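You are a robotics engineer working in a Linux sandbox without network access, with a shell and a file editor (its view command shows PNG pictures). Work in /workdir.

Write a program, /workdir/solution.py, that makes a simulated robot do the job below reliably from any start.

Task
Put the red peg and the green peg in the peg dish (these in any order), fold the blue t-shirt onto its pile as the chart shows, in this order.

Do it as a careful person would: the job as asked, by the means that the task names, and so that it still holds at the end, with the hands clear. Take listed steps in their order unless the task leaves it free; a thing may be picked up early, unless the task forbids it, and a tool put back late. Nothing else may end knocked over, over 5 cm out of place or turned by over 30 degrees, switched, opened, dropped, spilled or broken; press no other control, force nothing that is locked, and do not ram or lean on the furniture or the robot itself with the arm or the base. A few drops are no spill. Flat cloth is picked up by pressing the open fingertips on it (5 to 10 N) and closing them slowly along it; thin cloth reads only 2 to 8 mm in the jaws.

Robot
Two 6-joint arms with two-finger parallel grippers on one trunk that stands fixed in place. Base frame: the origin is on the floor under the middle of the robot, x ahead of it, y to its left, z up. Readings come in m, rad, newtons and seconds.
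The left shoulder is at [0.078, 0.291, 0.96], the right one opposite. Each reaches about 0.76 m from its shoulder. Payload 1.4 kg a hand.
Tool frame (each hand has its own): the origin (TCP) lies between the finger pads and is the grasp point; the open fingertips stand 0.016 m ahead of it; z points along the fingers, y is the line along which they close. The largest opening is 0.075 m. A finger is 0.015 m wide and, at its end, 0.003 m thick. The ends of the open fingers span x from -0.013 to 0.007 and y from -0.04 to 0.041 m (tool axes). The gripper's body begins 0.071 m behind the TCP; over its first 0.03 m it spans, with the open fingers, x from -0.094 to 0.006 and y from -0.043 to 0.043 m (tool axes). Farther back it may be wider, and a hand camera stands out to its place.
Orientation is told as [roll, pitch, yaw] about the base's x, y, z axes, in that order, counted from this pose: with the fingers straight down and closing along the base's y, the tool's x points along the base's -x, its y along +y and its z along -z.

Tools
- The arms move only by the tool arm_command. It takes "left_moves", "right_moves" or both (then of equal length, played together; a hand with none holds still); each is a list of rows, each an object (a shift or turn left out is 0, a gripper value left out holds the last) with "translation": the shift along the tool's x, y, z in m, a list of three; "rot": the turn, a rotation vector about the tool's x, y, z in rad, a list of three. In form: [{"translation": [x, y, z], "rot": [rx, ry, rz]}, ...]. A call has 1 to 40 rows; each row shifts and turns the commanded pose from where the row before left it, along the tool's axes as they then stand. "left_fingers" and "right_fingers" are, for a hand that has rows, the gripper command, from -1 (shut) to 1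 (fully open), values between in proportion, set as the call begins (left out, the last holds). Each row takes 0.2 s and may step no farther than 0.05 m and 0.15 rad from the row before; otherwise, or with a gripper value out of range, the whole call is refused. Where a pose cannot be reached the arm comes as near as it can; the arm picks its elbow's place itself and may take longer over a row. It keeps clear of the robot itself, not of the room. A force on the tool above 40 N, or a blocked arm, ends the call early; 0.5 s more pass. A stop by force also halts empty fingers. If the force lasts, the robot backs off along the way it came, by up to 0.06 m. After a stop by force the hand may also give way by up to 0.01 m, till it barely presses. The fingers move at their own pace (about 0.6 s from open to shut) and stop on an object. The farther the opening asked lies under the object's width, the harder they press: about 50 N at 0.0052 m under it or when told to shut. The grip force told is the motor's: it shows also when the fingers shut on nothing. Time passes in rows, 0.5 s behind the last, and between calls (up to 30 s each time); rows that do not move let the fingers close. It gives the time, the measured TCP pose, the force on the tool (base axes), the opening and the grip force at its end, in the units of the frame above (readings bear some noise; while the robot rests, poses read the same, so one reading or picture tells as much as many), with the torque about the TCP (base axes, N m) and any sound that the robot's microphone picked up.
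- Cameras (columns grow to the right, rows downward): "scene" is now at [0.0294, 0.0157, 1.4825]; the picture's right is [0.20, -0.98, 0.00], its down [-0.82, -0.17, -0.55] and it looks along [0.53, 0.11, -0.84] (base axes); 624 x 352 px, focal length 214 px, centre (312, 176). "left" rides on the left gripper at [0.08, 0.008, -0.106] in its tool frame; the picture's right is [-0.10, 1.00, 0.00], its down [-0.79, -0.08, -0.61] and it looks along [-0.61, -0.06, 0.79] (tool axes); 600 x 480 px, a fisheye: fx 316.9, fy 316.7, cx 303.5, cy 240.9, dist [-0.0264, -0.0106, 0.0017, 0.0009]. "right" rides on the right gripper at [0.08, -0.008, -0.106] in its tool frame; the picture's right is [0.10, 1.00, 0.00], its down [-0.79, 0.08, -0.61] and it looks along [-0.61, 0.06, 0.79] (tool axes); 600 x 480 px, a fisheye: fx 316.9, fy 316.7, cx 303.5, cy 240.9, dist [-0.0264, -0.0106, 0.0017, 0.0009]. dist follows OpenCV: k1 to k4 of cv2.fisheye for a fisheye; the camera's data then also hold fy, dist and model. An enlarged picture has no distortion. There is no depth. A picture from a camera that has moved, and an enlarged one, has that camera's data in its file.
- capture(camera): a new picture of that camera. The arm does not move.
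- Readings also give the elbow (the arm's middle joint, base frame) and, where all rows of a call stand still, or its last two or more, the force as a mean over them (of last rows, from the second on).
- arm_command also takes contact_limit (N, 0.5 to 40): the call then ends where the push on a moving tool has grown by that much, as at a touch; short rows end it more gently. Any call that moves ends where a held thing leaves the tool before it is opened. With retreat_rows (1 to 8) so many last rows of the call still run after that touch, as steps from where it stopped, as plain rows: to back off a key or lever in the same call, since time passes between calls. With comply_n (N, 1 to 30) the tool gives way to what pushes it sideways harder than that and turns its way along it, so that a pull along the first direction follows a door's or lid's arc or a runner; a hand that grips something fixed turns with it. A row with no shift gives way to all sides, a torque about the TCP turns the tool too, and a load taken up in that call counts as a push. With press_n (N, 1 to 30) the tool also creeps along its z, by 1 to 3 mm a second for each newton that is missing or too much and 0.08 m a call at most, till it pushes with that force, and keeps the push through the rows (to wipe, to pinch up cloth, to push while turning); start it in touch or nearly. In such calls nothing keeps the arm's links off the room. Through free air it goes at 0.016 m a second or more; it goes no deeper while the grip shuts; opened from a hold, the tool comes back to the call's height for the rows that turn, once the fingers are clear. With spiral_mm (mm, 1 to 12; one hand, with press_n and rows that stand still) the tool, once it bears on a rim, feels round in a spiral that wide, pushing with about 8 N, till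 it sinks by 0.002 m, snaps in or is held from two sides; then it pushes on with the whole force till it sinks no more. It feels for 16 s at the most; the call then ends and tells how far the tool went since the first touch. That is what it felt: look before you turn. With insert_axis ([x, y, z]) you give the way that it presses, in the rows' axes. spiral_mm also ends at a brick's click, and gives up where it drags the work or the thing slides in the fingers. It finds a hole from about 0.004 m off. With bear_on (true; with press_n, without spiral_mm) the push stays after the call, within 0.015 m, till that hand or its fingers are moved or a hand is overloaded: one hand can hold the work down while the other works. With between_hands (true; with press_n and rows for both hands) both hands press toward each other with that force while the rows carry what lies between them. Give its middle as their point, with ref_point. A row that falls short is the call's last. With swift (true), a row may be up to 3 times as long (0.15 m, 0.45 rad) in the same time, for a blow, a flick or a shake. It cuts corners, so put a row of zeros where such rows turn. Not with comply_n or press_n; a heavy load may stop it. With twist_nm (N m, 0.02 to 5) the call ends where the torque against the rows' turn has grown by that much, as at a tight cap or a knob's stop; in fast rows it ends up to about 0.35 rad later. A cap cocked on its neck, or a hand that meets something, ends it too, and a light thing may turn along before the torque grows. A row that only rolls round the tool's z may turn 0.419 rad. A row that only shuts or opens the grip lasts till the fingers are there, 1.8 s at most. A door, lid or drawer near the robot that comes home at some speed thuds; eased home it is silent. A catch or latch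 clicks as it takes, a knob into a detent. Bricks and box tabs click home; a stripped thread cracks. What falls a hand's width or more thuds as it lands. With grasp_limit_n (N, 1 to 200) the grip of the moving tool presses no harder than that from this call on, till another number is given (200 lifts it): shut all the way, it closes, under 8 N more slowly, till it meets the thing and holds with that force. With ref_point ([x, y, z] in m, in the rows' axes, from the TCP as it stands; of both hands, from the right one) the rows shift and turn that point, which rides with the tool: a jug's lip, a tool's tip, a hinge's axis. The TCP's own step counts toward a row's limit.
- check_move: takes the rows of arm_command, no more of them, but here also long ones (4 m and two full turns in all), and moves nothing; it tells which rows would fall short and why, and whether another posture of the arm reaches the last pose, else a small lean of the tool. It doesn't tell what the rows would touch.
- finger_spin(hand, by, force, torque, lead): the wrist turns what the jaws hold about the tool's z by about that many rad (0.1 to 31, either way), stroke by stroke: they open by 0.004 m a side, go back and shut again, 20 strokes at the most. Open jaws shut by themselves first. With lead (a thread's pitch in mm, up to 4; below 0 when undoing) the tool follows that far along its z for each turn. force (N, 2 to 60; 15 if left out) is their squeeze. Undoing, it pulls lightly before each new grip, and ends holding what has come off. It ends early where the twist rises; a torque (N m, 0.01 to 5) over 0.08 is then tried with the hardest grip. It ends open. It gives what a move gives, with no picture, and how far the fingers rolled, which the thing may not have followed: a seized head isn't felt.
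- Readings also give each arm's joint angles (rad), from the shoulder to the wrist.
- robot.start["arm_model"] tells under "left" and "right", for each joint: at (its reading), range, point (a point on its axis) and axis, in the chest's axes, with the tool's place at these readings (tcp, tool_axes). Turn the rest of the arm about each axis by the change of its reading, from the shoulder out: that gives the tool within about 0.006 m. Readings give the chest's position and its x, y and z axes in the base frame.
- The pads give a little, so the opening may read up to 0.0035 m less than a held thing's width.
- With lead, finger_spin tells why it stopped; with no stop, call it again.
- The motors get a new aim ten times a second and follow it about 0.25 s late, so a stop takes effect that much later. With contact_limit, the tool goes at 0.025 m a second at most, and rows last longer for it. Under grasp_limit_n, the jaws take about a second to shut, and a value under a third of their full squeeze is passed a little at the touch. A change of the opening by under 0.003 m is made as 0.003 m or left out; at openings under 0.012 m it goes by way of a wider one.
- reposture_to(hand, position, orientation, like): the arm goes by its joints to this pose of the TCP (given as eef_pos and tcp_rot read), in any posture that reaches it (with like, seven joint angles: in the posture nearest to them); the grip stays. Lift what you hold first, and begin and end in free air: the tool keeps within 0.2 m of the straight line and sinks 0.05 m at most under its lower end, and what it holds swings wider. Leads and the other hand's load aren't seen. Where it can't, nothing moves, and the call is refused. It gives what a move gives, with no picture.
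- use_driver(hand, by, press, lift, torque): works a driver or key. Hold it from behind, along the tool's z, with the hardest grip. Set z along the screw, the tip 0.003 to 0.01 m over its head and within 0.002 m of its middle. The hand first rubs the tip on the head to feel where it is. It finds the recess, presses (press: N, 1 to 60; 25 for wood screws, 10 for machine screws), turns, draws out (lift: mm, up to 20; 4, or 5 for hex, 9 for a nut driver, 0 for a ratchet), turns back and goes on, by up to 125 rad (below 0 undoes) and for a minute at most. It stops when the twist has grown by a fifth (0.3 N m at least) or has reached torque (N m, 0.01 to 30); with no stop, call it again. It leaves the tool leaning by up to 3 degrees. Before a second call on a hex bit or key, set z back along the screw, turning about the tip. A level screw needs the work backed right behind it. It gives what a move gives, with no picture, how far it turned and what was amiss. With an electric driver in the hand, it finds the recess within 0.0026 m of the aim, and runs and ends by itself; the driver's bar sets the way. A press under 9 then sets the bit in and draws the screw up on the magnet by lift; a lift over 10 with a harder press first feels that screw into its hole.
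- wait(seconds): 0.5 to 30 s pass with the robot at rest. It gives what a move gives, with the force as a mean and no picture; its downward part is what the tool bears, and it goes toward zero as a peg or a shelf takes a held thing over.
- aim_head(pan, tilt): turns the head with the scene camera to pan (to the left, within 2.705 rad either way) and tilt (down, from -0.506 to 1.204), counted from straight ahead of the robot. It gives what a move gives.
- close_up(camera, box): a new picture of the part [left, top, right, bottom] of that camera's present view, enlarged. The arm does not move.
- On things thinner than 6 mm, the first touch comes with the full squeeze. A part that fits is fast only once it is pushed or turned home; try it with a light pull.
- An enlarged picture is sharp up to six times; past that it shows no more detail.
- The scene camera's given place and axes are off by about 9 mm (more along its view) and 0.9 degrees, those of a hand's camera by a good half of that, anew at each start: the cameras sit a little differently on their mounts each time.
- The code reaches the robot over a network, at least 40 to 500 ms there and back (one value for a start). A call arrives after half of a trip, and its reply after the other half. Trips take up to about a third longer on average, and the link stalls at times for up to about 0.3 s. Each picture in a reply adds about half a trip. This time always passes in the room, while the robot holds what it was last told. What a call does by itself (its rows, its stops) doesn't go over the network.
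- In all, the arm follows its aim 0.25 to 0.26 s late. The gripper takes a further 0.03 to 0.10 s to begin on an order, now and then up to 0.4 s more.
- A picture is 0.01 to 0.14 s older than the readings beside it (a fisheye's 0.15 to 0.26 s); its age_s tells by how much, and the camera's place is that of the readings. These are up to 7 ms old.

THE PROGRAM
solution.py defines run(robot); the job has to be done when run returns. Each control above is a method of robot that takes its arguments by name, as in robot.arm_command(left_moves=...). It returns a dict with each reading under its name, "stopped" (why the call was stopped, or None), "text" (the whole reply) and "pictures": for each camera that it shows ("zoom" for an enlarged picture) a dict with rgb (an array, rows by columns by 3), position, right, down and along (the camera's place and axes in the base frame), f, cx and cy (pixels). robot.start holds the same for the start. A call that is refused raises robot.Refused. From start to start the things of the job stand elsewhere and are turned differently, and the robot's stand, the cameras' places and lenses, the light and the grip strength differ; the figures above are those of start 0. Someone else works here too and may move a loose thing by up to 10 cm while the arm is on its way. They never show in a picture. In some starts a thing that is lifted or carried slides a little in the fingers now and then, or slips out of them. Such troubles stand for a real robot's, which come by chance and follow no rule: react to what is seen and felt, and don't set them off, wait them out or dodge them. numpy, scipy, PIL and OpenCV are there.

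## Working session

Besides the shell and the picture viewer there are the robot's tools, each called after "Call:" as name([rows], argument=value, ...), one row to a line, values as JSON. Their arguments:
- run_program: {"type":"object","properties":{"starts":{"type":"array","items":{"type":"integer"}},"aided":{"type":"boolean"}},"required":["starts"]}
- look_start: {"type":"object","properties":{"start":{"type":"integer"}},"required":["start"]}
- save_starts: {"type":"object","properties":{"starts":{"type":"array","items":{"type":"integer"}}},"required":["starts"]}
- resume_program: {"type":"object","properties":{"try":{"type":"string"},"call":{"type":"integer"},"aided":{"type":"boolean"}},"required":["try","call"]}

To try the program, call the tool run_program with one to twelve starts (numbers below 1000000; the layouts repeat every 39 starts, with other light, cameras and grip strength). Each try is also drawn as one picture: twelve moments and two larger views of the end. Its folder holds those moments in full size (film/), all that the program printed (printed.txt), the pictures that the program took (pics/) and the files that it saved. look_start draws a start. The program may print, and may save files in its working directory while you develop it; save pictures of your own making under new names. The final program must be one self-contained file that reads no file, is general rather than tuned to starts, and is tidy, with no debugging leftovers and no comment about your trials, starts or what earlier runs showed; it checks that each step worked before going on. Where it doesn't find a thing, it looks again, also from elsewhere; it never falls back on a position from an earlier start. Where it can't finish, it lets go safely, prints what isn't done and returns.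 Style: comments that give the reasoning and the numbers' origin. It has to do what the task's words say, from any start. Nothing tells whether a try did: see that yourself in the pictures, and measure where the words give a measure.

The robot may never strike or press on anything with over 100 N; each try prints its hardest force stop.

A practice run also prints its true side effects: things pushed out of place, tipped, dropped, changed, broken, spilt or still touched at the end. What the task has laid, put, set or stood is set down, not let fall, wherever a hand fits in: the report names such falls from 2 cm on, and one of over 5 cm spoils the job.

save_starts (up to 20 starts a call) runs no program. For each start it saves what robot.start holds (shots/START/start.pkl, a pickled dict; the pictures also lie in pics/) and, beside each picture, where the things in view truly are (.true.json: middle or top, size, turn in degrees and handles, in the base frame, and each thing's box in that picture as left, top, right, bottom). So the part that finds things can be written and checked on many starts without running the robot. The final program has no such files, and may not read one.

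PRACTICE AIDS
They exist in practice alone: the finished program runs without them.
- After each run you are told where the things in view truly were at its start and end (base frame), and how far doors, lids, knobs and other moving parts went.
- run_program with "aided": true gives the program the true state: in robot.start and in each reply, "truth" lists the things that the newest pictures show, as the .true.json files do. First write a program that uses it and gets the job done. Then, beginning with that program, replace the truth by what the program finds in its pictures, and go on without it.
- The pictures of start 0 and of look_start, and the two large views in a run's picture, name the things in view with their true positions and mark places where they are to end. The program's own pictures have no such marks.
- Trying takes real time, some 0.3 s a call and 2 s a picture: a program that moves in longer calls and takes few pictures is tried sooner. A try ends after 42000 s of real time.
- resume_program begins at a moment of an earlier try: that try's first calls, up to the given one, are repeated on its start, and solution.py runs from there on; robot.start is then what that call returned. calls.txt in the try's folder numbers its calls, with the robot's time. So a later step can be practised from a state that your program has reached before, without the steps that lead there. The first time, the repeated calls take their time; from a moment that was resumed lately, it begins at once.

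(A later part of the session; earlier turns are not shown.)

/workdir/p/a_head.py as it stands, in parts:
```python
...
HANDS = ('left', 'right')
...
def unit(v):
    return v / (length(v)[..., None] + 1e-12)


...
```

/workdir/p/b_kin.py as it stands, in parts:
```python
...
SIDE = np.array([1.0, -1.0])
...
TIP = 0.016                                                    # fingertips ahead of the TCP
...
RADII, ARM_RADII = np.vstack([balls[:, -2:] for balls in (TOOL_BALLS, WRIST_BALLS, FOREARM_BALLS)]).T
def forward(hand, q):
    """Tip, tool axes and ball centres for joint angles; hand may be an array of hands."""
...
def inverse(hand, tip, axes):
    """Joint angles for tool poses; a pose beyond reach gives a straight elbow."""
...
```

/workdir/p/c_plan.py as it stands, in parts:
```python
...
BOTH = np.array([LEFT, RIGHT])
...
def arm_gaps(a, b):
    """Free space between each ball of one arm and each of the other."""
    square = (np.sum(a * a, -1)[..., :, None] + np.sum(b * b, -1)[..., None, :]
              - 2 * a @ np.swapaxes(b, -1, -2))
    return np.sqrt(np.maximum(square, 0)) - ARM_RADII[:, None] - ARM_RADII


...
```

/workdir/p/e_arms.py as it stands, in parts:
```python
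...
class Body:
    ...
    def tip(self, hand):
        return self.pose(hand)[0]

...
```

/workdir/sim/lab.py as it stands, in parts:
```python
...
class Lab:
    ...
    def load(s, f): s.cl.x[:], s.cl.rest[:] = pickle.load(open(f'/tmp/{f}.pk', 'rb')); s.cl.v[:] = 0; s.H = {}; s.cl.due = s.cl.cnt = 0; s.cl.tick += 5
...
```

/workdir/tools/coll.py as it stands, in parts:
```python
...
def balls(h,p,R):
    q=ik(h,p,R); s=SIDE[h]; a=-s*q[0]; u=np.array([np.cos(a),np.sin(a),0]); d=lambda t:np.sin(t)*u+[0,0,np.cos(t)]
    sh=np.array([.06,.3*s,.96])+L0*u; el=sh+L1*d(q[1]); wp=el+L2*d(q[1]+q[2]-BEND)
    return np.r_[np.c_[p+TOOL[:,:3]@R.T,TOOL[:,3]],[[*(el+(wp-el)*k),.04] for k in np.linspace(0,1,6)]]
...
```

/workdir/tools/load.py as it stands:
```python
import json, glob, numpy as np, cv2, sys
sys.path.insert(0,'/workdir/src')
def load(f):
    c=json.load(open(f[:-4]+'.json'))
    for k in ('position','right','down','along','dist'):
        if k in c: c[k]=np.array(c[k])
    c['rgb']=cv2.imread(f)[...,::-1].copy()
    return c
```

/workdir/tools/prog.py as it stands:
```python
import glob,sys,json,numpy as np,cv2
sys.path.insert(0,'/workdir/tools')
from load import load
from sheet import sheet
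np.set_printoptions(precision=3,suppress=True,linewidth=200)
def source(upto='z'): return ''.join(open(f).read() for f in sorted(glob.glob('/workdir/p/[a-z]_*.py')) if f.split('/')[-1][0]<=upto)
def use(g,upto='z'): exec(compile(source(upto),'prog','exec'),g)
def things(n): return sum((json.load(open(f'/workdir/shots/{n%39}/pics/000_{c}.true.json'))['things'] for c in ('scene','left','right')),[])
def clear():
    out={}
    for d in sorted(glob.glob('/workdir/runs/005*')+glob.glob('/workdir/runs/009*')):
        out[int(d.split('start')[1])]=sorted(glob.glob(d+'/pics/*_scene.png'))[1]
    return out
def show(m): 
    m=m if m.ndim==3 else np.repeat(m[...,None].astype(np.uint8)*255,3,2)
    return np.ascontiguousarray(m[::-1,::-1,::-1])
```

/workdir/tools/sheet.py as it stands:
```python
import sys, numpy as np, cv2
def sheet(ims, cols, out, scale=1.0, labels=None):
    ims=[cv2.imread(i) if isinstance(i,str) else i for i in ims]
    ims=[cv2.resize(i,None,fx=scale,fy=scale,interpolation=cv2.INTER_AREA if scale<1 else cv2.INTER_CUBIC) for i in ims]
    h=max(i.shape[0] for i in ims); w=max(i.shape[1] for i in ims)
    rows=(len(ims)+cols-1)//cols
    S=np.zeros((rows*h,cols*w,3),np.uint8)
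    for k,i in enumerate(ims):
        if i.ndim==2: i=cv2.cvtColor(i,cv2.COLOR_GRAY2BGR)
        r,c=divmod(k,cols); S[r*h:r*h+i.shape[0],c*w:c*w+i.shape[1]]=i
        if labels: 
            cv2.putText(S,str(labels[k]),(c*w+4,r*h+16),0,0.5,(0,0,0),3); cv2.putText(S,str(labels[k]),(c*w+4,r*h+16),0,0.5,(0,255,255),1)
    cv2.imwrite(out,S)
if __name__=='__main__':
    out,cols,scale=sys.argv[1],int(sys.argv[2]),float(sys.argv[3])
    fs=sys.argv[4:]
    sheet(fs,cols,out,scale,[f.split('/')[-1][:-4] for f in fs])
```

```bash
cd /workdir; cat p/i_fold.py p/j_run.py; cat p/f_push.py
```

```text
# ---------------------------------------------------------------- folding the shirt
INSET = 0.017           # pinches lie this far inside an edge, so that both fingertips are on the cloth
BENDS = 0.048           # the bend at a fold and that under the fingers take up this much of a flap


def fold_over(body, ways, thickness, wipe, lean, turning):
    """Carry what the hands hold over an arc, by {hand: vector}, and let it go on cloth of some thickness.

    The ridge in the fingers stays upright while the flap turns over, so the edge ends curled back.
    To keep that curl plain and open, the fingers lean back, and the turning hands take on the
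    mirror image of their grips.
    """
    arc = np.array([[0.04, 0, 0.5], [0.16, 0, 0.9], [0.4, 0, 1], [0.7, 0.3, 0.95], [0.92, 0.7, 0.5], [1, 1, 0]])
    stops = {hand: at_height(body.tip(hand)[:2] + arc[:, :1] * way,
                             TABLE + 0.005 + arc[:, 1:] @ [thickness, np.clip(0.35 * length(way), 0.04, 0.11)])
             for hand, way in ways.items()}
    spins = [2 * wrap(bearing(ways[hand]) - bearing(body.pinched[hand][:, 1]), np.pi) * (hand in turning) for hand in BOTH]
    carry(body, stops, 0.2, np.outer(lean * arc[:, 0], unit(ways[LEFT])), np.clip(spins, -1.3, 1.3))
    look(body, 'folded'); peek(body, BOTH)  #dev
    let_go(body, BOTH, wipe * unit(ways[LEFT]))
    body.park()


def fold_far_side(body, stage):
    """Fold the far side in by its hem corner and its sleeve, as far out on that as the hand reaches."""
    lie = Lie(stage.shirt(), stage)
    if not lie.neat:
        raise Slip('the shirt does not lie flat')
    sleeve_hand = 1 - lie.hem_hand
    corner = chord(lie.cloth, lie.at(0.12, 0.2), lie.up)[0] + 0.022 * lie.up
    corner = chord(lie.cloth, corner, lie.out)[1] - INSET * lie.out
    spots = [lie.at(out, up) for out, up in np.linspace([0.245, 0.305], [0.18, 0.335], 8)]
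    spots = [within(lie.cloth, spot, 0.02 * (k == 0)) for k, spot in enumerate(spots)]
    sleeve = next((spot for spot in spots if length(spot + body.offset(sleeve_hand) - WAIST[sleeve_hand, :2]) < PINCH_REACH + 0.012), spots[-1])
    points = pinch(body, lie.cloth, {lie.hem_hand: (corner, bearing(lie.out), 0.4),
                                     sleeve_hand: (sleeve, bearing(lie.out) + 0.6 * SIDE[sleeve_hand], 0.5)})
    fold_over(body, {hand: (BENDS - 2 * ((point - lie.fold) @ lie.inward - FOLDED_WIDTH)) * lie.inward
                     for hand, point in points.items()}, 0.012, 0.08, 0.5, BOTH)
    return lie


def lower_corners(cloth, up):
    """Picks at the two corners of the end opposite to up, the one nearer to the robot first,
    each with the side on which it lies; then the way up, the width and the length."""
    middle, up, wide, long = box_of(cloth, up)
    aside = across(up) * np.sign(across(up) @ middle)
    sides = chord(cloth, middle - (long / 2 - 0.035) * up, aside) + np.outer([INSET, -INSET], aside)
    corners = [chord(cloth, side, up)[0] + INSET * up for side in sides]
    note('box', middle, np.degrees(bearing(up)), 'size', wide, long, 'fill', area(cloth) / wide / long, 'widths', np.array([length(np.diff(chord(cloth, middle + a * long * up, aside), axis=0))[0] for a in (-0.42, -0.2, 0, 0.2, 0.38)]))  #dev
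    return corners, np.sign(across(up) @ aside) * np.array([-1, 1]), middle, up, wide, long


def fold_hem_up(body, stage, lie):
    """Fold the hem of the strip up to the shoulders; the hand that has to reach across takes the near corner."""
    cloth = stage.shirt(0.008)
    corners, sides, middle, up, wide, long = lower_corners(cloth, lie.up)
    if abs(wide - FOLDED_WIDTH) > TOLERANCE or abs(long - SHIRT_LENGTH) > 2 * TOLERANCE:
        raise Slip('the sides are not folded in neatly')
    hands = (1 - lie.hem_hand, lie.hem_hand)
    points = pinch(body, cloth, {hand: (corner, bearing(up) - 0.6 * side, 0.4) for hand, corner, side in zip(hands, corners, sides)},
                   TABLE + 0.006)
    # The next pinch draws some of the upper half round the fold, so that is made 0.01 m too near the neck.
    fold = long / 2 - (FOLDED_LENGTH - 0.01)
    fold_over(body, {hand: (2 * (fold - (points[hand] - middle) @ up) - BENDS) * up + 0.004 * side * across(up)
                     for hand, side in zip(hands, sides)}, 0.022, 0.07, 0.0, [lie.hem_hand])
    return up


def fetch_pile(stage, package):
    """Draw the pile to where both hands reach all its corners, as near to its own place as can be."""
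    pile, free = stage.pile, np.minimum(distance_to(package | stage.dish.map | stage.table.chart), stage.table.depth + 0.05)

    def cost(middle, angle):
        gap = sample(free, placed(pile.border[::4], middle, angle)).min(-1)
        total = (0.05 * pile.from_home(middle, angle) + beyond(middle[..., 0] - pile.home[0][0] - 0.02)
                 + beyond(0.035 - gap) + 3 * beyond(0.012 - gap))
        for hand in BOTH:
            far, near = np.moveaxis(placed(np.array([[0.125, 0.075], [-0.095, 0.075]]) * [1, SIDE[hand]], middle, angle), -2, 0)
            total += (0.4 * beyond(length(far - WAIST[hand, :2]) - 0.64) + 0.4 * beyond(length(near - WAIST[hand, :2]) - 0.52)
                      + beyond(0.3 - near[..., 0]))
        return total

    pile.beside = package
    pile.locate()
    pile.drag(cost)
    pile.beside = np.zeros(MAP_SHAPE, bool)


def lay_on_pile(body, pile, ends, hung):
    """Lay the hanging package down from the collar on, till the hands with its fold are at {hand: place}."""
    collar = heading(pile.angle)
    stops = np.array([[hung + 0.01, hung + 0.005, 0], [hung - 0.015, hung - 0.025, 0], [0.055, 0.5 * hung - 0.015, 0.1],
                      [0.012, 0.03, 0.35], [0.0, 0.014, 0.4]])
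    with body.room.touching('pile'):
        carry(body, {hand: at_height(ends[hand] + stops[:, :1] * collar, PILE_TOP + stops[:, 1]) for hand in BOTH},
              0.15, -stops[:, 2:] * collar)
        look(body, 'package laid'); peek(body, BOTH)  #dev
        let_go(body, BOTH, -0.045 * collar)
    pile.top = PILE_TOP + 0.025
    body.room.put('pile', pile.map, pile.top)
    body.park()


def put_on_pile(body, stage, up):
    """Hang the folded shirt up by its fold and lay it on the pile from the collar on, which turns it over."""
    pile = stage.pile
    cloth = stage.shirt(0.012)
    corners, sides, middle, up, wide, long = lower_corners(cloth, up)
    if abs(wide - FOLDED_WIDTH) > TOLERANCE or abs(long - FOLDED_LENGTH) > 1.5 * TOLERANCE:
        raise Slip('the hem is not folded up neatly')
    fetch_pile(stage, cloth)
    collar, cloth = heading(pile.angle), cloth | pile.map
    # The corner on the left of the way up ends on the right of the way to the collar.
    hands = [RIGHT if side > 0 else LEFT for side in sides]
    near_edge = pile.middle - (FOLDED_LENGTH / 2 - 0.016) * collar
    spots = {hand: near_edge + SIDE[hand] * (wide / 2 - INSET) * across(collar) for hand in BOTH}
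    with body.room.touching('pile'):
        hover(body, cloth, {hand: (spots[hand], pile.angle, 0.7) for hand in BOTH}, PILE_TOP - 0.012, 0.05, 0.85)
    shifts = [offsets[-1] for offsets in body.offsets]
    points = pinch(body, cloth, {hand: (corner, bearing(up) - 0.25 * side, 0.55) for hand, corner, side in zip(hands, corners, sides)},
                   TABLE + 0.012, [(at_height(spots[hand], PILE_TOP), pile.angle + np.pi - bearing(up)) for hand in BOTH])
    note('fold reads', body.opening(LEFT), body.opening(RIGHT))  #dev
    hung = long - INSET + 0.008
    ends = {hand: near_edge + shifts[hand] + (0.004 * SIDE[hand] - (points[hand] - middle) @ across(up)) * across(collar)
            for hand in BOTH}
    carry(body, {hand: [at_height(points[hand] + body.offsets[hand][-1] + 0.03 * up, TABLE + 0.1),
                        at_height(points[hand] + body.offsets[hand][-1] + 0.14 * up, PILE_TOP + hung + 0.02),
                        at_height(ends[hand] + (hung + 0.015) * collar, PILE_TOP + hung + 0.03)] for hand in BOTH}, 0.2)
    look(body, 'package hung'); peek(body, BOTH)  #dev
    lay_on_pile(body, pile, ends, hung)
    body.scene(pile.middle + 0.17 * heading(np.arange(8) * np.pi / 4)); tell(body, 'ON PILE'); note('pile was', pile.middle, np.degrees(pile.angle))  #dev


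def with_retry(step, body, stage, *more):
    """Each step first checks how the shirt lies, so one that slipped can simply be begun again."""
    for last in (False, True):
        try:
            return step(body, stage, *more)
        except Slip as slip:
            note('SLIP', slip)  #dev
            put_down(body, stage)
            if last:
                raise


def fold_shirt(body, stage):
    for _ in range(ATTEMPTS):
        stage.clear()
        spread_out(body, stage)
        with contextlib.suppress(Slip):
            lie = with_retry(fold_far_side, body, stage)
            up = with_retry(fold_hem_up, body, stage, lie)
            return with_retry(put_on_pile, body, stage, up)
    raise Trouble('the shirt is not folded')


# ---------------------------------------------------------------- the job
def run(robot):
    body, stage, left_to_do = Body(robot), None, ['the pegs into the dish', 'the shirt onto its pile']
    try:
        table = Table(body)
        put_pegs(body, table)
        del left_to_do[0]
        stage = Stage(body, table)
        fold_shirt(body, stage)
        del left_to_do[0]
    except (Trouble, robot.Refused) as trouble:
        print(f'Not done: {" and ".join(left_to_do)}, since {trouble}.')
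        note(_tb.format_exc())  #dev
    try:
        if stage:
            put_down(body, stage)
            stage.restore()
        body.park()
    except (Trouble, robot.Refused) as trouble:
        print(f'Not done: tidying up, since {trouble}.')
        note(_tb.format_exc())  #dev
    note('ALL DONE', left_to_do); slabs(body)  #dev


# ---------------------------------------------------------------- sliding the pile and the dish
# Both may stand where the shirt has to be spread, and the pile where only one hand reaches it.
# They are slid as far as need be, and back again in the end.
PILE_SIZE, DISH_SIZE = np.array([0.212, 0.176]), np.array([0.13, 0.12])
PUSH_GAP = 0.035        # the fingers come down this far from a side, which covers the head camera's error
CORNERS = np.array([[1, 1], [-1, 1], [-1, -1], [1, -1], [1, 1]]) / 2
# All pushes that are considered: the way, the side, the slant off its normal (with more, the
# fingers slide along the side), and the turn on the way.
WAYS, SIDES, SLANTS, TURNS = (a.ravel() for a in np.meshgrid(
    np.geomspace(0.008, 0.22, 13), np.arange(4) * np.pi / 2, np.linspace(-0.25, 0.25, 5),
    np.linspace(-3, 3, 5), indexing='ij'))
TURNS = TURNS * WAYS


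def placed(points, middle, angle):
    """Points (ahead, to the left) of a thing, for one or many poses of it."""
    ahead = heading(np.asarray(angle))[..., None, :]
    return middle[..., None, :] + points[:, :1] * ahead + points[:, 1:] * across(ahead)


class Box:
    """The pile or the dish: where it stands, where it was found, and how it is slid."""

    def __init__(self, body, name, colour_map, size, top, middle, angle):
        self.body, self.name, self.colour_map, self.size, self.top = body, name, colour_map, size, top
        self.middle, self.angle = middle, angle
        self.border = along_border(CORNERS * size, 0.012)
        self.shortfall = {}                 # by how much pushes fell short, for each hand and side
        self.beside = np.zeros(MAP_SHAPE, bool)     # map of what has its colour but is no part of it
        self.locate()
        self.home = (self.middle, self.angle)

    def locate(self):
        """Look for the box round where it should be.

        The head sees the near sides low and the far sides high, so the outline is taken at
        two thirds of the height. A shirt on top makes that up to 0.01 m wider all round.
        """
        view = self.body.scene(self.middle + 0.27 * heading(np.arange(8) * np.pi / 4))
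        seen = self.colour_map(view, (TABLE + 2 * self.top) / 3) & ~self.beside
        fits = [fit_shape(grown(seen, -rim), self.border, self.middle, self.angle, 0.12, 0.5) for rim in (0, 0.01)]
        misfit, self.middle, self.angle = min(fits, key=lambda fit: fit[0])
        note(self.name, self.middle, np.degrees(self.angle), 'misfit', misfit)  #dev
        if misfit > 0.016:
            raise Trouble(f'the {self.name} is not in sight')
        corners = placed(CORNERS * self.size, self.middle, self.angle)
        self.map = polygon(corners)
        self.cover = hull(self.map | polygon(view.cast(view.pixels(at_height(corners, self.top)), TABLE)))
        self.body.room.put(self.name, self.map, self.top)

    def from_home(self, middle, angle):
        return length(middle - self.home[0]) + self.size[0] / 2 * np.abs(wrap(angle - self.home[1]))

    def best_pose(self, cost):
        """Of the poses within 0.35 m and 0.4 rad of the present one, that of the least cost."""
        x, y, turn = (a.ravel() for a in np.meshgrid(*[np.linspace(-0.35, 0.35, 71)] * 2, np.linspace(-0.4, 0.4, 9)))
        middles, angles = self.middle + np.stack([x, y], -1), self.angle + turn
        best = np.argmin(cost(middles, angles))
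        return middles[best], angles[best]

    def _drag_path(self, middle, angle):
        """The best hand, and its joints on the way, for drawing the box to a pose."""
        room, shares = self.body.room, np.linspace(0, 1, 7)
        turns, best = shares * (angle - self.angle), (np.inf, None)
        tracks = placed(np.array([[0, 0], [-0.03, 0], [-0.06, 0], [0.04, 0]]),
                        self.middle + np.outer(shares, middle - self.middle), self.angle + turns)
        for hand, k in itertools.product(BOTH, range(tracks.shape[1])):
            track = at_height(tracks[:, k] + self.body.offset(hand), self.top)
            costs, poses = grips(room, hand, track[0], self.angle + np.pi / 2, np.pi / 2, 0.5)
            axes = forward(hand, poses)[1]
            path = inverse(hand, track[:, None], np.array([turned(axes, turn) for turn in turns]))
            costs += (0.15 * k + 10 * beyond(np.maximum(JOINT_MIN - path, path - JOINT_MAX)).max((0, 2))
                      + 100 * beyond(MARGIN - room.clearance(forward(hand, path)[2])).max((0, 2)))
            if costs.size and costs.min() < best[0]:
                best = (costs.min(), (hand, path[:, np.argmin(costs)]))
        if best[1] is None:
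            raise Trouble(f'the {self.name} is out of reach')
        note('drag hand', best[1][0], 'cost', best[0])  #dev
        return best[1]

    def drag(self, cost):
        """Lay the open fingers on the box and draw it to the pose of the least cost.

        At 6 N the fingers hold better on a folded shirt than that does on the table.
        """
        body = self.body
        for _ in range(3):
            middle, angle = self.best_pose(cost)
            note('drag goal', middle, np.degrees(angle), 'cost', cost(self.middle, self.angle), '->', cost(middle, angle))  #dev
            if cost(self.middle, self.angle) < cost(middle, angle) + 0.018:
                return
            with body.room.touching(self.name):
                hand, path = self._drag_path(middle, angle)
                tips = forward(hand, path)[0]
                body.transit({hand: shifted(hand, path[0], 0.05 * UP)}, opening=FULL_OPENING)
                body.press({hand: tips[0]}, 6.0)
                # The soft arm trails a dragging command by some 0.025 m, so that reaches farther.
                error, lead = body.tip(hand) - tips[0], at_height(0.025 * unit((tips[-1] - tips[0])[:2]), 0.0)
                rows = np.tile(body.joints(), (len(path), 1, 1))
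                rows[1:, hand] = [pressing(hand, shifted(hand, q, error + lead), 6.0) for q in path[1:]]
                body.play(rows, [hand], 0.1)
                note('drag short', tips[-1] + error - body.tip(hand))  #dev
                self.middle, self.angle = middle + (body.tip(hand) - error - tips[-1])[:2], angle
                body.lead({hand: [body.tip(hand) + 0.05 * UP]})
                body.park()
            self.locate()

    def _contacts(self):
        """Where each push meets its side, and whether that is possible.

        Friction under a sliding box acts at its corners, so a force whose line passes the middle
        at d bends its way by d / (half diagonal)^2 for each metre. Two fingertips carry the
        force anywhere between them.
        """
        inward, across_side = heading(self.angle + SIDES), np.abs(np.sin(SIDES)) > 0.5
        deep, wide = self.size[1 * across_side] / 2, self.size[1 * ~across_side] / 2
        wanted = -((deep ** 2 + wide ** 2) * TURNS / WAYS + deep * np.sin(SLANTS)) / np.cos(SLANTS)
        aside = np.clip(wanted, 0.055 - wide, wide - 0.055)
        return aside[:, None] * across(inward) - deep[:, None] * inward, np.abs(wanted - aside) < 0.03

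    def _pose(self, k, contact):
        """The best hand, joints and opening with which push k begins, or None.

        The flat side of the fingers faces the box, or their slanting side if they lean well
        back. Where they lean sideways for reach they are brought together, so that the upper
        fingertip stays below the top of the lowest shirt.
        """
        inward = heading(self.angle + SIDES[k])
        lead, lean = (a.ravel() for a in np.meshgrid([-0.05, -0.2, 0.55], np.linspace(-0.7, 0.7, 15)))
        axes = tool_axes(bearing(inward) + np.pi * (lead < 0), lead)
        axes = Rotation.from_rotvec(np.outer(lean, at_height(inward, 0.0))).as_matrix() @ axes
        opening = np.minimum(FULL_OPENING, 0.01 / (np.abs(np.sin(lean)) + 1e-6))
        heights = TABLE + 0.009 + opening / 2 * np.abs(np.sin(lean))
        tips = np.stack([self.middle + contact - PUSH_GAP * inward, self._track(k, contact)[-1]])
        q = inverse(BOTH[:, None, None], at_height(tips, 0.0)[:, None] + np.outer(heights, UP),
                    np.stack([axes, turned(axes, TURNS[k])]))
        spare = np.minimum(q - JOINT_MIN, JOINT_MAX - q).min((1, 3))
        cost = 2 * lean ** 2 + (lead + 0.2) ** 2 + 2 * np.maximum(0.2 - spare, 0)
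        for hand, way in sorted(zip(*np.nonzero(spare > 0.02)), key=cost.__getitem__)[:6]:
            if self.body.room.clearance(forward(hand, q[hand, :, way])[2]).min() > MARGIN / 2:
                return hand, q[hand, 0, way], opening[way]
        return None

    def _track(self, k, contact):
        shares = np.linspace(0, 1, 5)
        ahead = heading(self.angle + SIDES[k] + SLANTS[k] + shares * TURNS[k] / 2)
        return (self.middle + shares[:, None] * WAYS[k] * ahead
                + length(contact) * heading(bearing(contact) + shares * TURNS[k]))

    def _plan(self, cost, room_left):
        """The first of the two pushes that lower the cost most, or None if none is worth making."""
        contacts, possible = self._contacts()
        _, short, spots = np.unique(np.round(contacts / 0.03), True, True, axis=0)
        possible &= np.array([self._pose(k, contacts[k]) is not None for k in short])[spots.ravel()]
        pushes = np.flatnonzero(possible)
        effort = 0.008 + WAYS[pushes] * (0.02 + 0.2 * SLANTS[pushes] ** 2) + 0.01 * np.abs(TURNS[pushes])

        def after(middle, angle):
            return (middle + WAYS[pushes, None] * heading(angle + (SIDES + SLANTS + TURNS / 2)[pushes]),
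                    angle + TURNS[pushes])

        middles, angles = after(self.middle, self.angle)
        once = cost(middles, angles)
        twice = np.min(cost(*after(middles[:, None], angles[:, None])) + effort, -1, initial=np.inf)
        total = effort + np.minimum(once, 0.92 * twice + 0.08 * once) + 3 * np.maximum(-room_left(middles), 0)
        for best in np.argsort(total)[:200]:
            if total[best] > cost(self.middle, self.angle) - 0.006:
                break
            if pose := self._pose(pushes[best], contacts[pushes[best]]):
                return pushes[best], contacts[pushes[best]], *pose
        return None

    def push(self, cost, free):
        """Push the box by its sides to where the cost of its middle and angle is least.

        free maps the distance to other things and to the table's edge.
        """
        body, spare = self.body, min(sample(free, self.middle), self.size[1] / 2 + 0.01)
        for _ in range(8):
            with body.room.touching(self.name):
                plan = self._plan(cost, lambda middles: sample(free, middles) - spare)
            if not plan:
                return
            k, contact, hand, q, opening = plan
            inward, key, track = heading(self.angle + SIDES[k]), (hand, SIDES[k]), self._track(k, contact)
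            goal = track[-1] - length(contact) * heading(bearing(contact) + TURNS[k])
            note('push', self.name, 'side', round(SIDES[k] / np.pi * 2), 'slant', SLANTS[k], 'way', WAYS[k], 'turn', np.degrees(TURNS[k]), 'expect', goal, 'hand', hand, 'opening', opening, 'short', self.shortfall.get(key))  #dev
            above = (self.top - TABLE + 0.03) * UP
            body.transit({hand: shifted(hand, q, above)}, opening=opening)
            tip, axes, _ = forward(hand, q)
            track = tip + at_height(track - track[0] + (PUSH_GAP + self.shortfall.get(key, 0.0)) * inward, 0.0)
            back = track[-1] - at_height(0.025 * inward, 0.0)
            turns = np.array([turned(axes, share * TURNS[k]) for share in (0, 0, 0, 0.25, 0.5, 0.75, 1, 1, 1)])
            with body.room.touching(self.name):
                body.lead({hand: [tip + 0.025 * UP, tip, *track, back, back + above]}, turns={hand: turns},
                          speed=[0.12, 0.04, 0.06] + [0.1] * 5 + [0.2])
            body.room.put(self.name, self.map | (length(MAP_POINTS - goal) < self.size[0] / 2), self.top)
            body.park()
            self.middle, self.angle = goal, self.angle + TURNS[k]
            self.locate()
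            self.shortfall[key] = np.clip(self.shortfall.get(key, 0.0) + (goal - self.middle) @ inward, -0.025, 0.03)


def find_pile(body, table):
    """The pile is the print with an outline of the right size round it; its angle is that of the collar."""
    view = body.scene(MAP_POINTS[grown(table.shirt | table.pile, 0.03)][::50])
    cloth, border = cloth_map(view, PILE_TOP - 0.014), along_border(CORNERS * PILE_SIZE, 0.012)
    fits = [fit_shape(cloth, border, sun, angle, 0.024, 0.4) for sun, angle in find_prints(view, PILE_TOP)]
    if not fits:
        raise Trouble('the pile is not in sight')
    return Box(body, 'pile', cloth_map, PILE_SIZE, PILE_TOP, *min(fits, key=lambda fit: fit[0])[1:])
```

```bash
cd /workdir; grep -n "" runs/027_start19/log.txt | sed -n '/ 7[0-9] t=/,$p' | grep -v "lag mm\|fault" | cut -c1-330 | head -120; ls runs/027_start19/pics | grep png | tr '\n' ' '
```

```text
223: 70 t=250.0 cpu 0.0 real 5 arm_command right_moves=1
224:      r p=[ 0.391 -0.29   0.796] F=[-0.6, -0.8, 2.5] w=0.0744
226: 71 t=251.3 cpu 0.0 real 15 arm_command right_moves=3
227:      r p=[ 0.389 -0.316  0.795] F=[1.4, 0.9, 1.3] w=0.0744
229:   # drag short [0.002 0.015 0.001]
231: 72 t=252.5 cpu 0.0 real 6 arm_command right_moves=2
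232:      r p=[ 0.39  -0.313  0.852] F=[-1.3, -0.6, -1.0] w=0.0744
235: 73 t=254.2 cpu 0.0 real 9 arm_command right_moves=5 swift=True
236:      r p=[ 0.16  -0.471  1.046] F=[0.3, 1.2, 0.4] w=0.0744
238: 74 t=None cpu 0.0 real 1 close_up camera=scene box=[328, 143, 480, 285]
239:   # pile [ 0.398 -0.314] -6.4458 misfit 0.0042
240:   # drag goal [ 0.398 -0.314] -0.7162 cost 0.0822 -> 0.069
242: 75 t=258.0 cpu 0.3 real 11 arm_command left_moves=12 left_fingers=0.07 right_moves=12 right_fingers=0.07 swift=True
243:      l p=[ 0.309 -0.211  0.837] F=[2.0, -3.3, 0.4] w=0.04
244:      r p=[ 0.288 -0.38   0.839] F=[0.7, -0.4, 1.3] w=0.0396
246: 76 t=None cpu 0.0 real 2 capture camera=left
247:   # mount 0 [ 3.091 -2.775  0.432]
248:   # shift [-0.003 -0.001] misfit 0.1316
249:   # hover 0 [ 0.314 -0.218] closing -6.4458 tilt 0.4778
250: 77 t=None cpu 0.1 real 3 capture camera=right
251:   # mount 1 [ 8.497 -1.121  0.241]
252:   # shift [0.004 0.008] misfit 0.0316
253:   # hover 1 [ 0.295 -0.389] closing -0.7162 tilt 0.0
255: 78 t=261.4 cpu 0.2 real 9 arm_command left_moves=8 left_fingers=0.07 right_moves=8 right_fingers=0.07 swift=True
256:      l p=[0.286 0.004 0.821] F=[-4.0, 3.2, -4.0] w=0.04
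257:      r p=[0.486 0.011 0.855] F=[1.4, -1.4, 3.5] w=0.0396
259: 79 t=None cpu 0.0 real 2 capture camera=left
260:   # mount 0 [ 2.699 -3.706  0.982]
261:   # shift [-0.004  0.001] misfit 0.0233
262:   # hover 0 [ 0.317 -0.011] closing 115.0996 tilt 0.375
263: 80 t=None cpu 0.1 real 3 capture camera=right
264:   # mount 1 [ 8.752 -1.053 -0.075]
265:   # shift [-0.01   0.008] misfit 0.0186
266:   # hover 1 [0.486 0.01 ] closing 99.9572 tilt 0.375
268: 81 t=264.8 cpu 0.1 real 61 arm_command left_moves=8 right_moves=8
269:      l p=[0.283 0.01  0.764] F=[-4.7, 0.9, 10.3] w=0.0396
270:      r p=[0.491 0.016 0.803] F=[5.8, -2.4, 14.8] w=0.0396
272: 82 t=266.3 cpu 0.0 real 45 arm_command right_moves=4
273:      r p=[0.485 0.01  0.8  ] F=[1.9, -1.0, 5.1] w=0.0396
275: 83 t=267.6 cpu 0.0 real 26 arm_command left_moves=3 left_fingers=-1.0 right_moves=3 right_fingers=-1.0
276:      l p=[ 0.289 -0.006  0.76 ] F=[-6.9, 1.5, 6.6] w=0.0
277:      r p=[0.49  0.001 0.8  ] F=[5.1, -1.7, 5.9] w=0.0
279: 84 t=None cpu 0.0 real 6 capture camera=left
280: 85 t=None cpu 0.0 real 8 capture camera=right
281:   # SLIP the cloth is not in the fingers
282: 86 t=269.7 cpu 0.0 real 25 arm_command left_moves=3 left_fingers=0.07 right_moves=3 right_fingers=0.07
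283:      l p=[0.282 0.011 0.764] F=[-4.4, -0.4, 11.0] w=0.0396
284:      r p=[0.484 0.006 0.797] F=[1.9, -0.8, 5.4] w=0.04
287: 87 t=271.0 cpu 0.0 real 26 arm_command left_moves=3 right_moves=3
288:      l p=[0.293 0.013 0.815] F=[-2.0, 2.5, -0.8] w=0.04
289:      r p=[0.484 0.007 0.854] F=[-0.5, 1.4, -1.3] w=0.04
291: 88 t=None cpu 0.0 real 4 capture camera=left
292: 89 t=None cpu 0.0 real 2 capture camera=right
294: 90 t=274.3 cpu 0.0 real 7 arm_command left_moves=9 right_moves=9 swift=True
295:      l p=[0.162 0.471 1.046] F=[1.7, 1.6, 1.3] w=0.04
296:      r p=[ 0.165 -0.47   1.048] F=[2.1, -1.3, 1.6] w=0.04
298: 91 t=None cpu 0.0 real 1 close_up camera=scene box=[186, 130, 436, 266]
299:   # TRUE seen {'own_corners': [[0.36, -0.177, 0.752], [0.477, -0.167, 0.756], [0.379, -0.089, 0.76], [0.454, -0.098, 0.746]], 'neck': [0.392, -0.183, 0.742], 'lies_open': 0.29, 'top_z': 0.776, 'size': None, 'centre': [0.399, -0.072, 0.752], 'yaw': None} tips [0.163 0.474 1.03 ] [ 0.166 -0.473  1.032]
300:   # box [ 0.408 -0.081] -86.0179 size 0.2049 0.208 fill 0.9947 widths [0.202 0.204 0.208 0.208 0.201]
301: 92 t=None cpu 0.1 real 2 close_up camera=scene box=[324, 143, 476, 285]
302:   # pile [ 0.398 -0.314] -6.4458 misfit 0.0041
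303:   # drag goal [ 0.398 -0.314] -0.7162 cost 0.082 -> 0.0679
305: 93 t=278.6 cpu 0.3 real 11 arm_command left_moves=12 left_fingers=0.07 right_moves=12 right_fingers=0.07 swift=True
306:      l p=[ 0.306 -0.213  0.836] F=[-3.5, 6.5, -0.3] w=0.04
307:      r p=[ 0.287 -0.378  0.84 ] F=[-0.3, -0.2, 1.6] w=0.04
309: 94 t=None cpu 0.0 real 2 capture camera=left
310:   # mount 0 [ 3.822 -3.422 -0.6  ]
311:   # shift [-0.002  0.001] misfit 0.1133
312:   # hover 0 [ 0.314 -0.218] closing -6.4458 tilt 0.4778
313: 95 t=None cpu 0.1 real 2 capture camera=right
314:   # mount 1 [ 7.964 -1.537 -1.584]
315:   # shift [0.004 0.008] misfit 0.031
316:   # hover 1 [ 0.295 -0.388] closing -0.7162 tilt 0.0
318: 96 t=281.9 cpu 0.2 real 7 arm_command left_moves=8 left_fingers=0.07 right_moves=8 right_fingers=0.07 swift=True
319:      l p=[0.3   0.004 0.83 ] F=[-0.8, -3.0, -1.5] w=0.04
320:      r p=[ 0.494 -0.017  0.88 ] F=[-2.6, -2.3, 1.3] w=0.04
321:      !! right hand out of reach, approached as far as the arm can: row 8 (row 8: the arm would meet the other arm; short by 0.049 m and 0.122 rad)
322: 97 t=282.9 cpu 0.0 real 4 reposture_to hand=left position=[0.3002, 0.0043, 0.8299] orientation=[0.056, -0.337, 0.361]
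323: 98 t=283.8 cpu 0.0 real 3 reposture_to hand=right position=[0.4937, -0.0165, 0.8804] orientation=[0.101, -0.477, -0.18]
326: 99 t=285.4 cpu 0.1 real 6 arm_command left_moves=4 left_fingers=0.07 right_moves=4 right_fingers=0.07 swift=True
327:      l p=[0.281 0.022 0.823] F=[-5.2, 4.5, -7.8] w=0.04
328:      r p=[0.496 0.013 0.866] F=[-0.8, -7.4, 6.5] w=0.04
330:100 t=None cpu 0.0 real 2 capture camera=left
331:   # mount 0 [ 2.676 -3.704  1.356]
332:   # shift [-0.004 -0.001] misfit 0.0164
333:   # hover 0 [0.319 0.002] closing 112.8078 tilt 0.375
334:101 t=None cpu 0.1 real 3 capture camera=right
335:   # mount 1 [ 8.95  -1.09  -0.581]
336:   # shift [-0.01   0.008] misfit 0.0136
337:   # hover 1 [0.488 0.01 ] closing 88.6617 tilt 0.45
339:102 t=288.7 cpu 0.1 real 23 arm_command left_moves=8 right_moves=8
340:      l p=[0.273 0.026 0.763] F=[-3.8, 3.2, 10.6] w=0.0396
341:      r p=[0.493 0.014 0.797] F=[10.6, -0.4, 16.1] w=0.04
343:103 t=290.4 cpu 0.0 real 4 arm_command right_moves=4
344:      r p=[0.494 0.012 0.797] F=[1.0, -0.8, 5.5] w=0.04
346:104 t=291.7 cpu 0.0 real 9 arm_command left_moves=3 left_fingers=-1.0 right_moves=3 right_fingers=-1.0
347:      l p=[0.28  0.009 0.76 ] F=[-4.3, 1.9, 6.8] w=0.0
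348:      r p=[0.497 0.002 0.793] F=[4.0, -3.5, 6.6] w=0.0
350:105 t=None cpu 0.0 real 3 capture camera=left
351:106 t=None cpu 0.0 real 2 capture camera=right
352:   # SLIP the cloth is not in the fingers
353:107 t=293.7 cpu 0.0 real 13 arm_command left_moves=3 left_fingers=0.07 right_moves=3 right_fingers=0.07
354:      l p=[0.274 0.026 0.764] F=[-4.0, 2.8, 11.7] w=0.0392
355:      r p=[0.493 0.009 0.793] F=[4.0, -0.8, 7.8] w=0.04
358:108 t=294.7 cpu 0.1 real 8 arm_command left_moves=4 right_moves=4
359:      l p=[0.273 0.025 0.764] F=[-1.0, 3.1, 11.4] w=0.0396
360:      r p=[0.489 0.006 0.789] F=[-3.8, -3.7, 2.0] w=0.04
361:      !! left hand out of reach, approached as far as the arm can: row 1 (row 1: the arm would meet the robot's body; short by 0.016 m and 0.087 rad)
362:109 t=295.6 cpu 0.0 real 8 reposture_to hand=left position=[0.2725, 0.0253, 0.7641] orientation=[0.234, -0.246, 0.293]
363:      !! stopped (left hand): the arm was blocked (hand on the other arm); the commanded pose is now the measured one
365:110 t=297.2 cpu 0.0 real 12 arm_command left_moves=3 right_moves=3
366:      l p=[0.279 0.027 0.812] F=[-1.1, 1.7, -2.7] w=0.04
367:      r p=[0.496 0.006 0.839] F=[1.4, 0.3, -0.7] w=0.04
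369:111 t=None cpu 0.0 real 3 capture camera=left
370:112 t=None cpu 0.0 real 2 capture camera=right
372:113 t=298.9 cpu 0.0 real 3 arm_command left_moves=9 right_moves=9 swift=True
373:      l p=[0.28  0.028 0.813] F=[-0.2, -0.5, -0.9] w=0.04
374:      r p=[0.499 0.001 0.847] F=[4.5, 2.7, -0.3] w=0.04
375:      !! left hand out of reach, approached as far as the arm can: row 1 (row 1: the arm would meet the other arm; short by 0.07 m and 0.087 rad)
376:      !! right hand out of reach, approached as far as the arm can: row 1 (row 1: the arm would meet the other arm; short by 0.067 m and 0.035 rad)
143_left.png 144_right.png 146_scene.png 147_zoom.png 148_zoom.png 149_zoom.png 150_zoom.png 152_left.png 153_right.png 158_scene.png 159_zoom.png 161_zoom.png 165_zoom.png 166_zoom.png 169_left.png 170_right.png 173_left.png 174_right.png 177_zoom.png 178_left.png 179_right.png 182_left.png 183_right.png 185_zoom.png 188_right.png 189_left.png 192_right.png 193_left.png 195_zoom.png 196_left.png 197_right.png 201_left.png 202_right.png 204_zoom.png 205_zoom.png 214_zoom.png 223_zoom.png 225_left.png 226_right.png 228_left.png 229_right.png 234_left.png 235_right.png 238_left.png 239_right.png 241_zoom.png 242_zoom.png 244_left.png 245_right.png 251_left.png 252_right.png 256_left.png 257_right.png 264_left.png 265_right.png 
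```

```bash
cd /workdir; ls runs/027_start19/film; cd runs/027_start19/pics; python ../../../tools/sheet.py /workdir/view/a.png 3 0.7 228_left.png 229_right.png 234_left.png 235_right.png 241_zoom.png 204_zoom.png; cat /workdir/p/b_kin.py
```

```text
00_0s.png
01_24s.png
02_41s.png
03_63s.png
04_80s.png
05_104s.png
06_125s.png
07_158s.png
08_179s.png
09_215s.png
10_252s.png
11_307s.png
# ---------------------------------------------------------------- kinematics
# The lengths and ranges are those of robot.start["arm_model"], in closed form: a waist,
# three parallel pitch joints, a sideways lean and a roll whose axis misses the fingers.
# All places of a hand in this program are those of its tip, the middle between the fingertips.
SIDE = np.array([1.0, -1.0])
WAIST = np.array([[0.06, 0.3, 0.96], [0.06, -0.3, 0.96]])
SHOULDER, UPPER_ARM, FOREARM, WRIST, ELBOW_ZERO = 0.02, 0.264, 0.2523, 0.0739, 0.2401
TIP = 0.016                                                    # fingertips ahead of the TCP
WRIST_TO_TIP = np.array([0.044, 0.0, 0.1664 + TIP])
# The ranges less 0.06 rad for corrections; the elbow also stays 0.3 rad short of straight.
JOINT_MIN = np.array([-2.52, -1.47, ELBOW_ZERO + 0.3, -1.47, 0.1, -2.0])
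JOINT_MAX = np.array([2.95, 2.0, 2.99, 1.47, 3.04, 2.0])
STIFFNESS = np.array([80.0, 80.0, 80.0, 10.0, 10.0, 10.0])    # N m/rad, torque over lag
DOWN = np.diag([-1.0, 1.0, -1.0])                              # tool axes at roll = pitch = yaw = 0
FULL_OPENING = 0.075
# Balls that cover an arm: a place, the radius toward the room (below zero if it does not count
# there), and the radius by which the robot keeps its arms apart, as check_move tells it.
# First fingers, body, wrist and hand camera, as x, y, z in tool axes.
TOOL_BALLS = np.array(
    [[0, 0, 0, 0.014, 0.022], [-0.008, 0, -0.025, 0.025, 0.031], [-0.025, 0, -0.05, 0.035, 0.018]]
    + [[x, side * y, z, *radii] for side in SIDE for x, y, z, *radii in (
        [-0.078, 0.028, -0.085, 0.022, 0.014], [-0.044, 0.028, -0.085, 0.022, 0.018],
        [-0.01, 0.028, -0.085, 0.022, 0.006], [-0.114, 0.075, -0.073, -0.03, 0.0])]
    + [[-0.044, 0, -0.125, 0.034, 0.03], [-0.044, 0, -0.166, 0.038, 0.036],
       [0.08, 0, -0.106, 0.018, 0.014], [0.035, 0, -0.12, 0.018, 0.007]]) - [0, 0, TIP, 0, 0]
# Then the wrist's motor and the forearm, along and across their links.
WRIST_BALLS = np.array([[-0.023, -0.083, -0.03, 0.026], [0.027, -0.076, -0.03, 0.027]])
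FOREARM_BALLS = np.array([[0, 0, 0.04, 0.052], [0.063, 0, 0.04, 0.042], [0.126, 0, 0.04, 0.025],
                          [0.189, 0, 0.04, 0.023], [0.252, 0, 0.04, 0.049], [0.041, -0.063, -0.03, 0.069]])
RADII, ARM_RADII = np.vstack([balls[:, -2:] for balls in (TOOL_BALLS, WRIST_BALLS, FOREARM_BALLS)]).T


def forward(hand, q):
    """Tip, tool axes and ball centres for joint angles; hand may be an array of hands."""
    side = SIDE[hand][..., None]
    waist, shoulder, elbow, pitch, lean, roll = np.moveaxis(q, -1, 0)[..., None]
    out = at_height(heading(-(side * waist)[..., 0]), 0.0)

    def link(angle):
        return np.sin(angle) * out + np.cos(angle) * UP

    pitch, lean, roll = shoulder + elbow + pitch, side * (lean - np.pi / 2), -side * roll
    first = WAIST[hand] + SHOULDER * out + UPPER_ARM * link(shoulder)
    forearm = [link(shoulder + elbow - ELBOW_ZERO + turn) for turn in (0, np.pi / 2)]
    ahead, aside, back = link(pitch), at_height(across(out), 0.0), link(pitch + np.pi / 2)
    z = np.cos(lean) * ahead + np.sin(lean) * aside
    y = np.cos(lean) * aside - np.sin(lean) * ahead
    axes = np.stack([np.cos(roll) * back + np.sin(roll) * y,
                     np.cos(roll) * y - np.sin(roll) * back, z], -1)
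    wrist = first + FOREARM * forearm[0] + WRIST * ahead
    tip = wrist + axes @ WRIST_TO_TIP
    balls = np.concatenate([tip[..., None, :] + TOOL_BALLS[:, :3] @ np.swapaxes(axes, -1, -2),
                            wrist[..., None, :] + WRIST_BALLS[:, :2] @ np.stack([z, back], -2),
                            first[..., None, :] + FOREARM_BALLS[:, :2] @ np.stack(forearm, -2)], -2)
    return tip, axes, balls


def inverse(hand, tip, axes):
    """Joint angles for tool poses; a pose beyond reach gives a straight elbow."""
    side, wrist = SIDE[hand], tip - axes @ WRIST_TO_TIP - WAIST[hand]
    azimuth, x, z = bearing(wrist), axes[..., 0], axes[..., 2]
    out = at_height(heading(azimuth), 0.0)
    pitch = wrap(np.arctan2(np.sum(z * out, -1), z[..., 2]) - 2.0) + 2.0
    lean = np.arcsin(np.clip(np.sum(z * np.cross(UP, out), -1), -1, 1))
    back = np.cos(pitch)[..., None] * out - np.sin(pitch)[..., None] * UP
    roll = np.arctan2(np.sum(x * np.cross(z, back), -1), np.sum(x * back, -1))
    far = length(wrist[..., :2]) - SHOULDER - WRIST * np.sin(pitch)
    high = wrist[..., 2] - WRIST * np.cos(pitch)
    bend = np.arccos(np.clip((far ** 2 + high ** 2 - UPPER_ARM ** 2 - FOREARM ** 2)
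                             / (2 * UPPER_ARM * FOREARM), -1, 1))
    shoulder = np.arctan2(far, high) - np.arctan2(FOREARM * np.sin(bend),
                                                  UPPER_ARM + FOREARM * np.cos(bend))
    elbow = bend + ELBOW_ZERO
    return np.stack([-side * azimuth, shoulder, elbow, pitch - shoulder - elbow,
                     np.pi / 2 + side * lean, -side * roll], -1)


def tool_axes(yaw, tilt):
    """Fingers down, closing across the direction yaw, their tips tilted toward it."""
    yaw, tilt = np.broadcast_arrays(yaw, tilt)
    toward = at_height(heading(yaw), 0.0)
    y = np.cross(UP, toward)
    z = np.sin(tilt)[..., None] * toward - np.cos(tilt)[..., None] * UP
    return np.stack([np.cross(y, z), y, z], -1)


def turned(axes, angle):
    return Rotation.from_rotvec(angle * UP).as_matrix() @ axes


def leaned(axes, lean):
    """Tool axes turned so that the wrist moves toward a level vector, by its length in rad."""
    return Rotation.from_rotvec(at_height(across(lean), 0.0)).as_matrix() @ axes


def pressing(hand, q, force):
    """The joint command that makes the soft arm at q push straight down with that force."""
    probes = forward(hand, q + 1e-4 * np.vstack([np.zeros(6), np.eye(6)]))[0][:, 2]
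    return q - force * (probes[1:] - probes[0]) / 1e-4 / STIFFNESS
```

View /workdir/view/a.png

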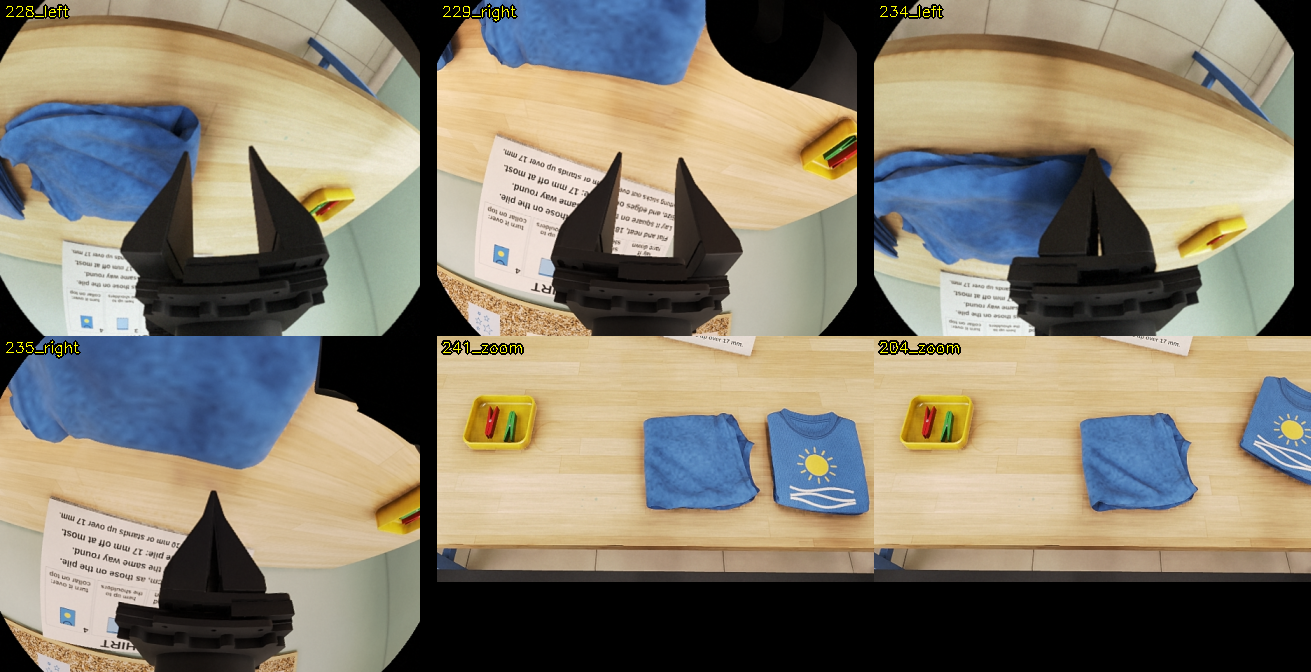

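```bash
cd /workdir; cat > /tmp/gap.py <<'E'
import sys; sys.path.insert(0,'/workdir/tools')
from prog import *
note=lambda *a:None
use(globals(),'d')
def tool(f,hand):
    c=load(f); A=np.array([c[k] for k in ('right','down','along')])
    s=SIDE[hand]
    B=np.array([[-0.10*s,1,0],[-0.79,-0.08*s,-0.61],[-0.61,-0.06*s,0.79]])
    R=Rotation.align_vectors(A,unit(B))[0].as_matrix()
    tcp=c['position']-R@np.array([0.08,0.008*s,-0.106])
    return tcp+TIP*R[:,2],R
for a,b in ((228,229),(234,235),(244,245),(251,252),(256,257)):
    try: P=[tool(f'runs/027_start19/pics/{n}_{HANDS[h]}.png',h) for h,n in enumerate((a,b))]
    except Exception as e: print(e); continue
    q=np.array([inverse(h,*P[h]) for h in BOTH]); tip,ax,balls=forward(BOTH,q)
    g=arm_gaps(balls[0],balls[1]); d=g+ARM_RADII[:,None]+ARM_RADII
    R=np.maximum(RADII,ARM_RADII); g2=d-R[:,None]-R
    print(a,tip,'\n gap',g.min(),np.unravel_index(g.argmin(),g.shape),'phys',g2.min(),np.unravel_index(g2.argmin(),g.shape))
    cam=balls[1][13]; print(' right cam in left tool axes',(cam-tip[0])@ax[0]+[0,0,TIP], 'cam',cam, ' left cam in right',(balls[0][13]-tip[1])@ax[1]+[0,0,TIP])
    o=np.argsort(g2.ravel())[:5]; print([(tuple(map(int,np.unravel_index(k,g.shape))),round(g2.ravel()[k],3)) for k in o])
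E
python /tmp/gap.py; cp runs/027_start19/film/11_307s.png view/b.png; python -c "
import cv2;print(cv2.imread('/workdir/view/b.png').shape)"
```

```text
228 [[0.29  0.008 0.806]
 [0.493 0.013 0.841]] 
 gap 0.0008601551680418526 (np.int64(7), np.int64(13)) phys -0.011139844831958144 (np.int64(7), np.int64(13))
 right cam in left tool axes [-0.103 -0.036 -0.074] cam [ 0.372 -0.01   0.92 ]  left cam in right [ 0.262 -0.005 -0.158]
[((7, 13), np.float64(-0.011)), ((21, 19), np.float64(0.006)), ((8, 13), np.float64(0.021)), ((10, 13), np.float64(0.022)), ((21, 18), np.float64(0.024))]
234 [[ 0.293 -0.004  0.745]
 [ 0.498  0.003  0.786]] 
 gap -0.0057243056497417455 (np.int64(7), np.int64(13)) phys -0.017724305649741742 (np.int64(7), np.int64(13))
 right cam in left tool axes [-0.098 -0.037 -0.08 ] cam [ 0.375 -0.023  0.86 ]  left cam in right [ 0.252 -0.001 -0.169]
[((7, 13), np.float64(-0.018)), ((8, 13), np.float64(0.015)), ((21, 20), np.float64(0.02)), ((21, 19), np.float64(0.021)), ((10, 13), np.float64(0.024))]
244 [[ 0.305 -0.222  0.822]
 [ 0.287 -0.377  0.824]] 
 gap 0.029656994592691423 (np.int64(7), np.int64(13)) phys 0.017656994592691422 (np.int64(7), np.int64(13))
 right cam in left tool axes [-0.126 -0.008 -0.06 ] cam [ 0.287 -0.298  0.947]  left cam in right [ 0.282  0.029 -0.052]
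[((7, 13), np.float64(0.018)), ((3, 13), np.float64(0.025)), ((8, 13), np.float64(0.048)), ((16, 13), np.float64(0.049)), ((2, 13), np.float64(0.049))]
251 [[0.284 0.025 0.808]
 [0.505 0.013 0.852]] 
 gap 0.007036929713044043 (np.int64(7), np.int64(13)) phys -0.0049630702869559555 (np.int64(7), np.int64(13))
 right cam in left tool axes [-0.111 -0.03  -0.072] cam [0.376 0.015 0.92 ]  left cam in right [ 0.253 -0.05  -0.183]
[((7, 13), np.float64(-0.005)), ((21, 19), np.float64(0.021)), ((21, 20), np.float64(0.026)), ((10, 13), np.float64(0.027)), ((8, 13), np.float64(0.028))]
256 [[0.283 0.012 0.745]
 [0.505 0.004 0.78 ]] 
 gap 0.007667876743685234 (np.int64(7), np.int64(13)) phys -0.004332123256314765 (np.int64(7), np.int64(13))
 right cam in left tool axes [-0.112 -0.029 -0.074] cam [0.38  0.003 0.854]  left cam in right [ 0.252 -0.054 -0.183]
[((7, 13), np.float64(-0.004)), ((3, 13), np.float64(0.027)), ((10, 13), np.float64(0.028)), ((8, 13), np.float64(0.029)), ((21, 20), np.float64(0.03))]
(400, 640, 3)
```

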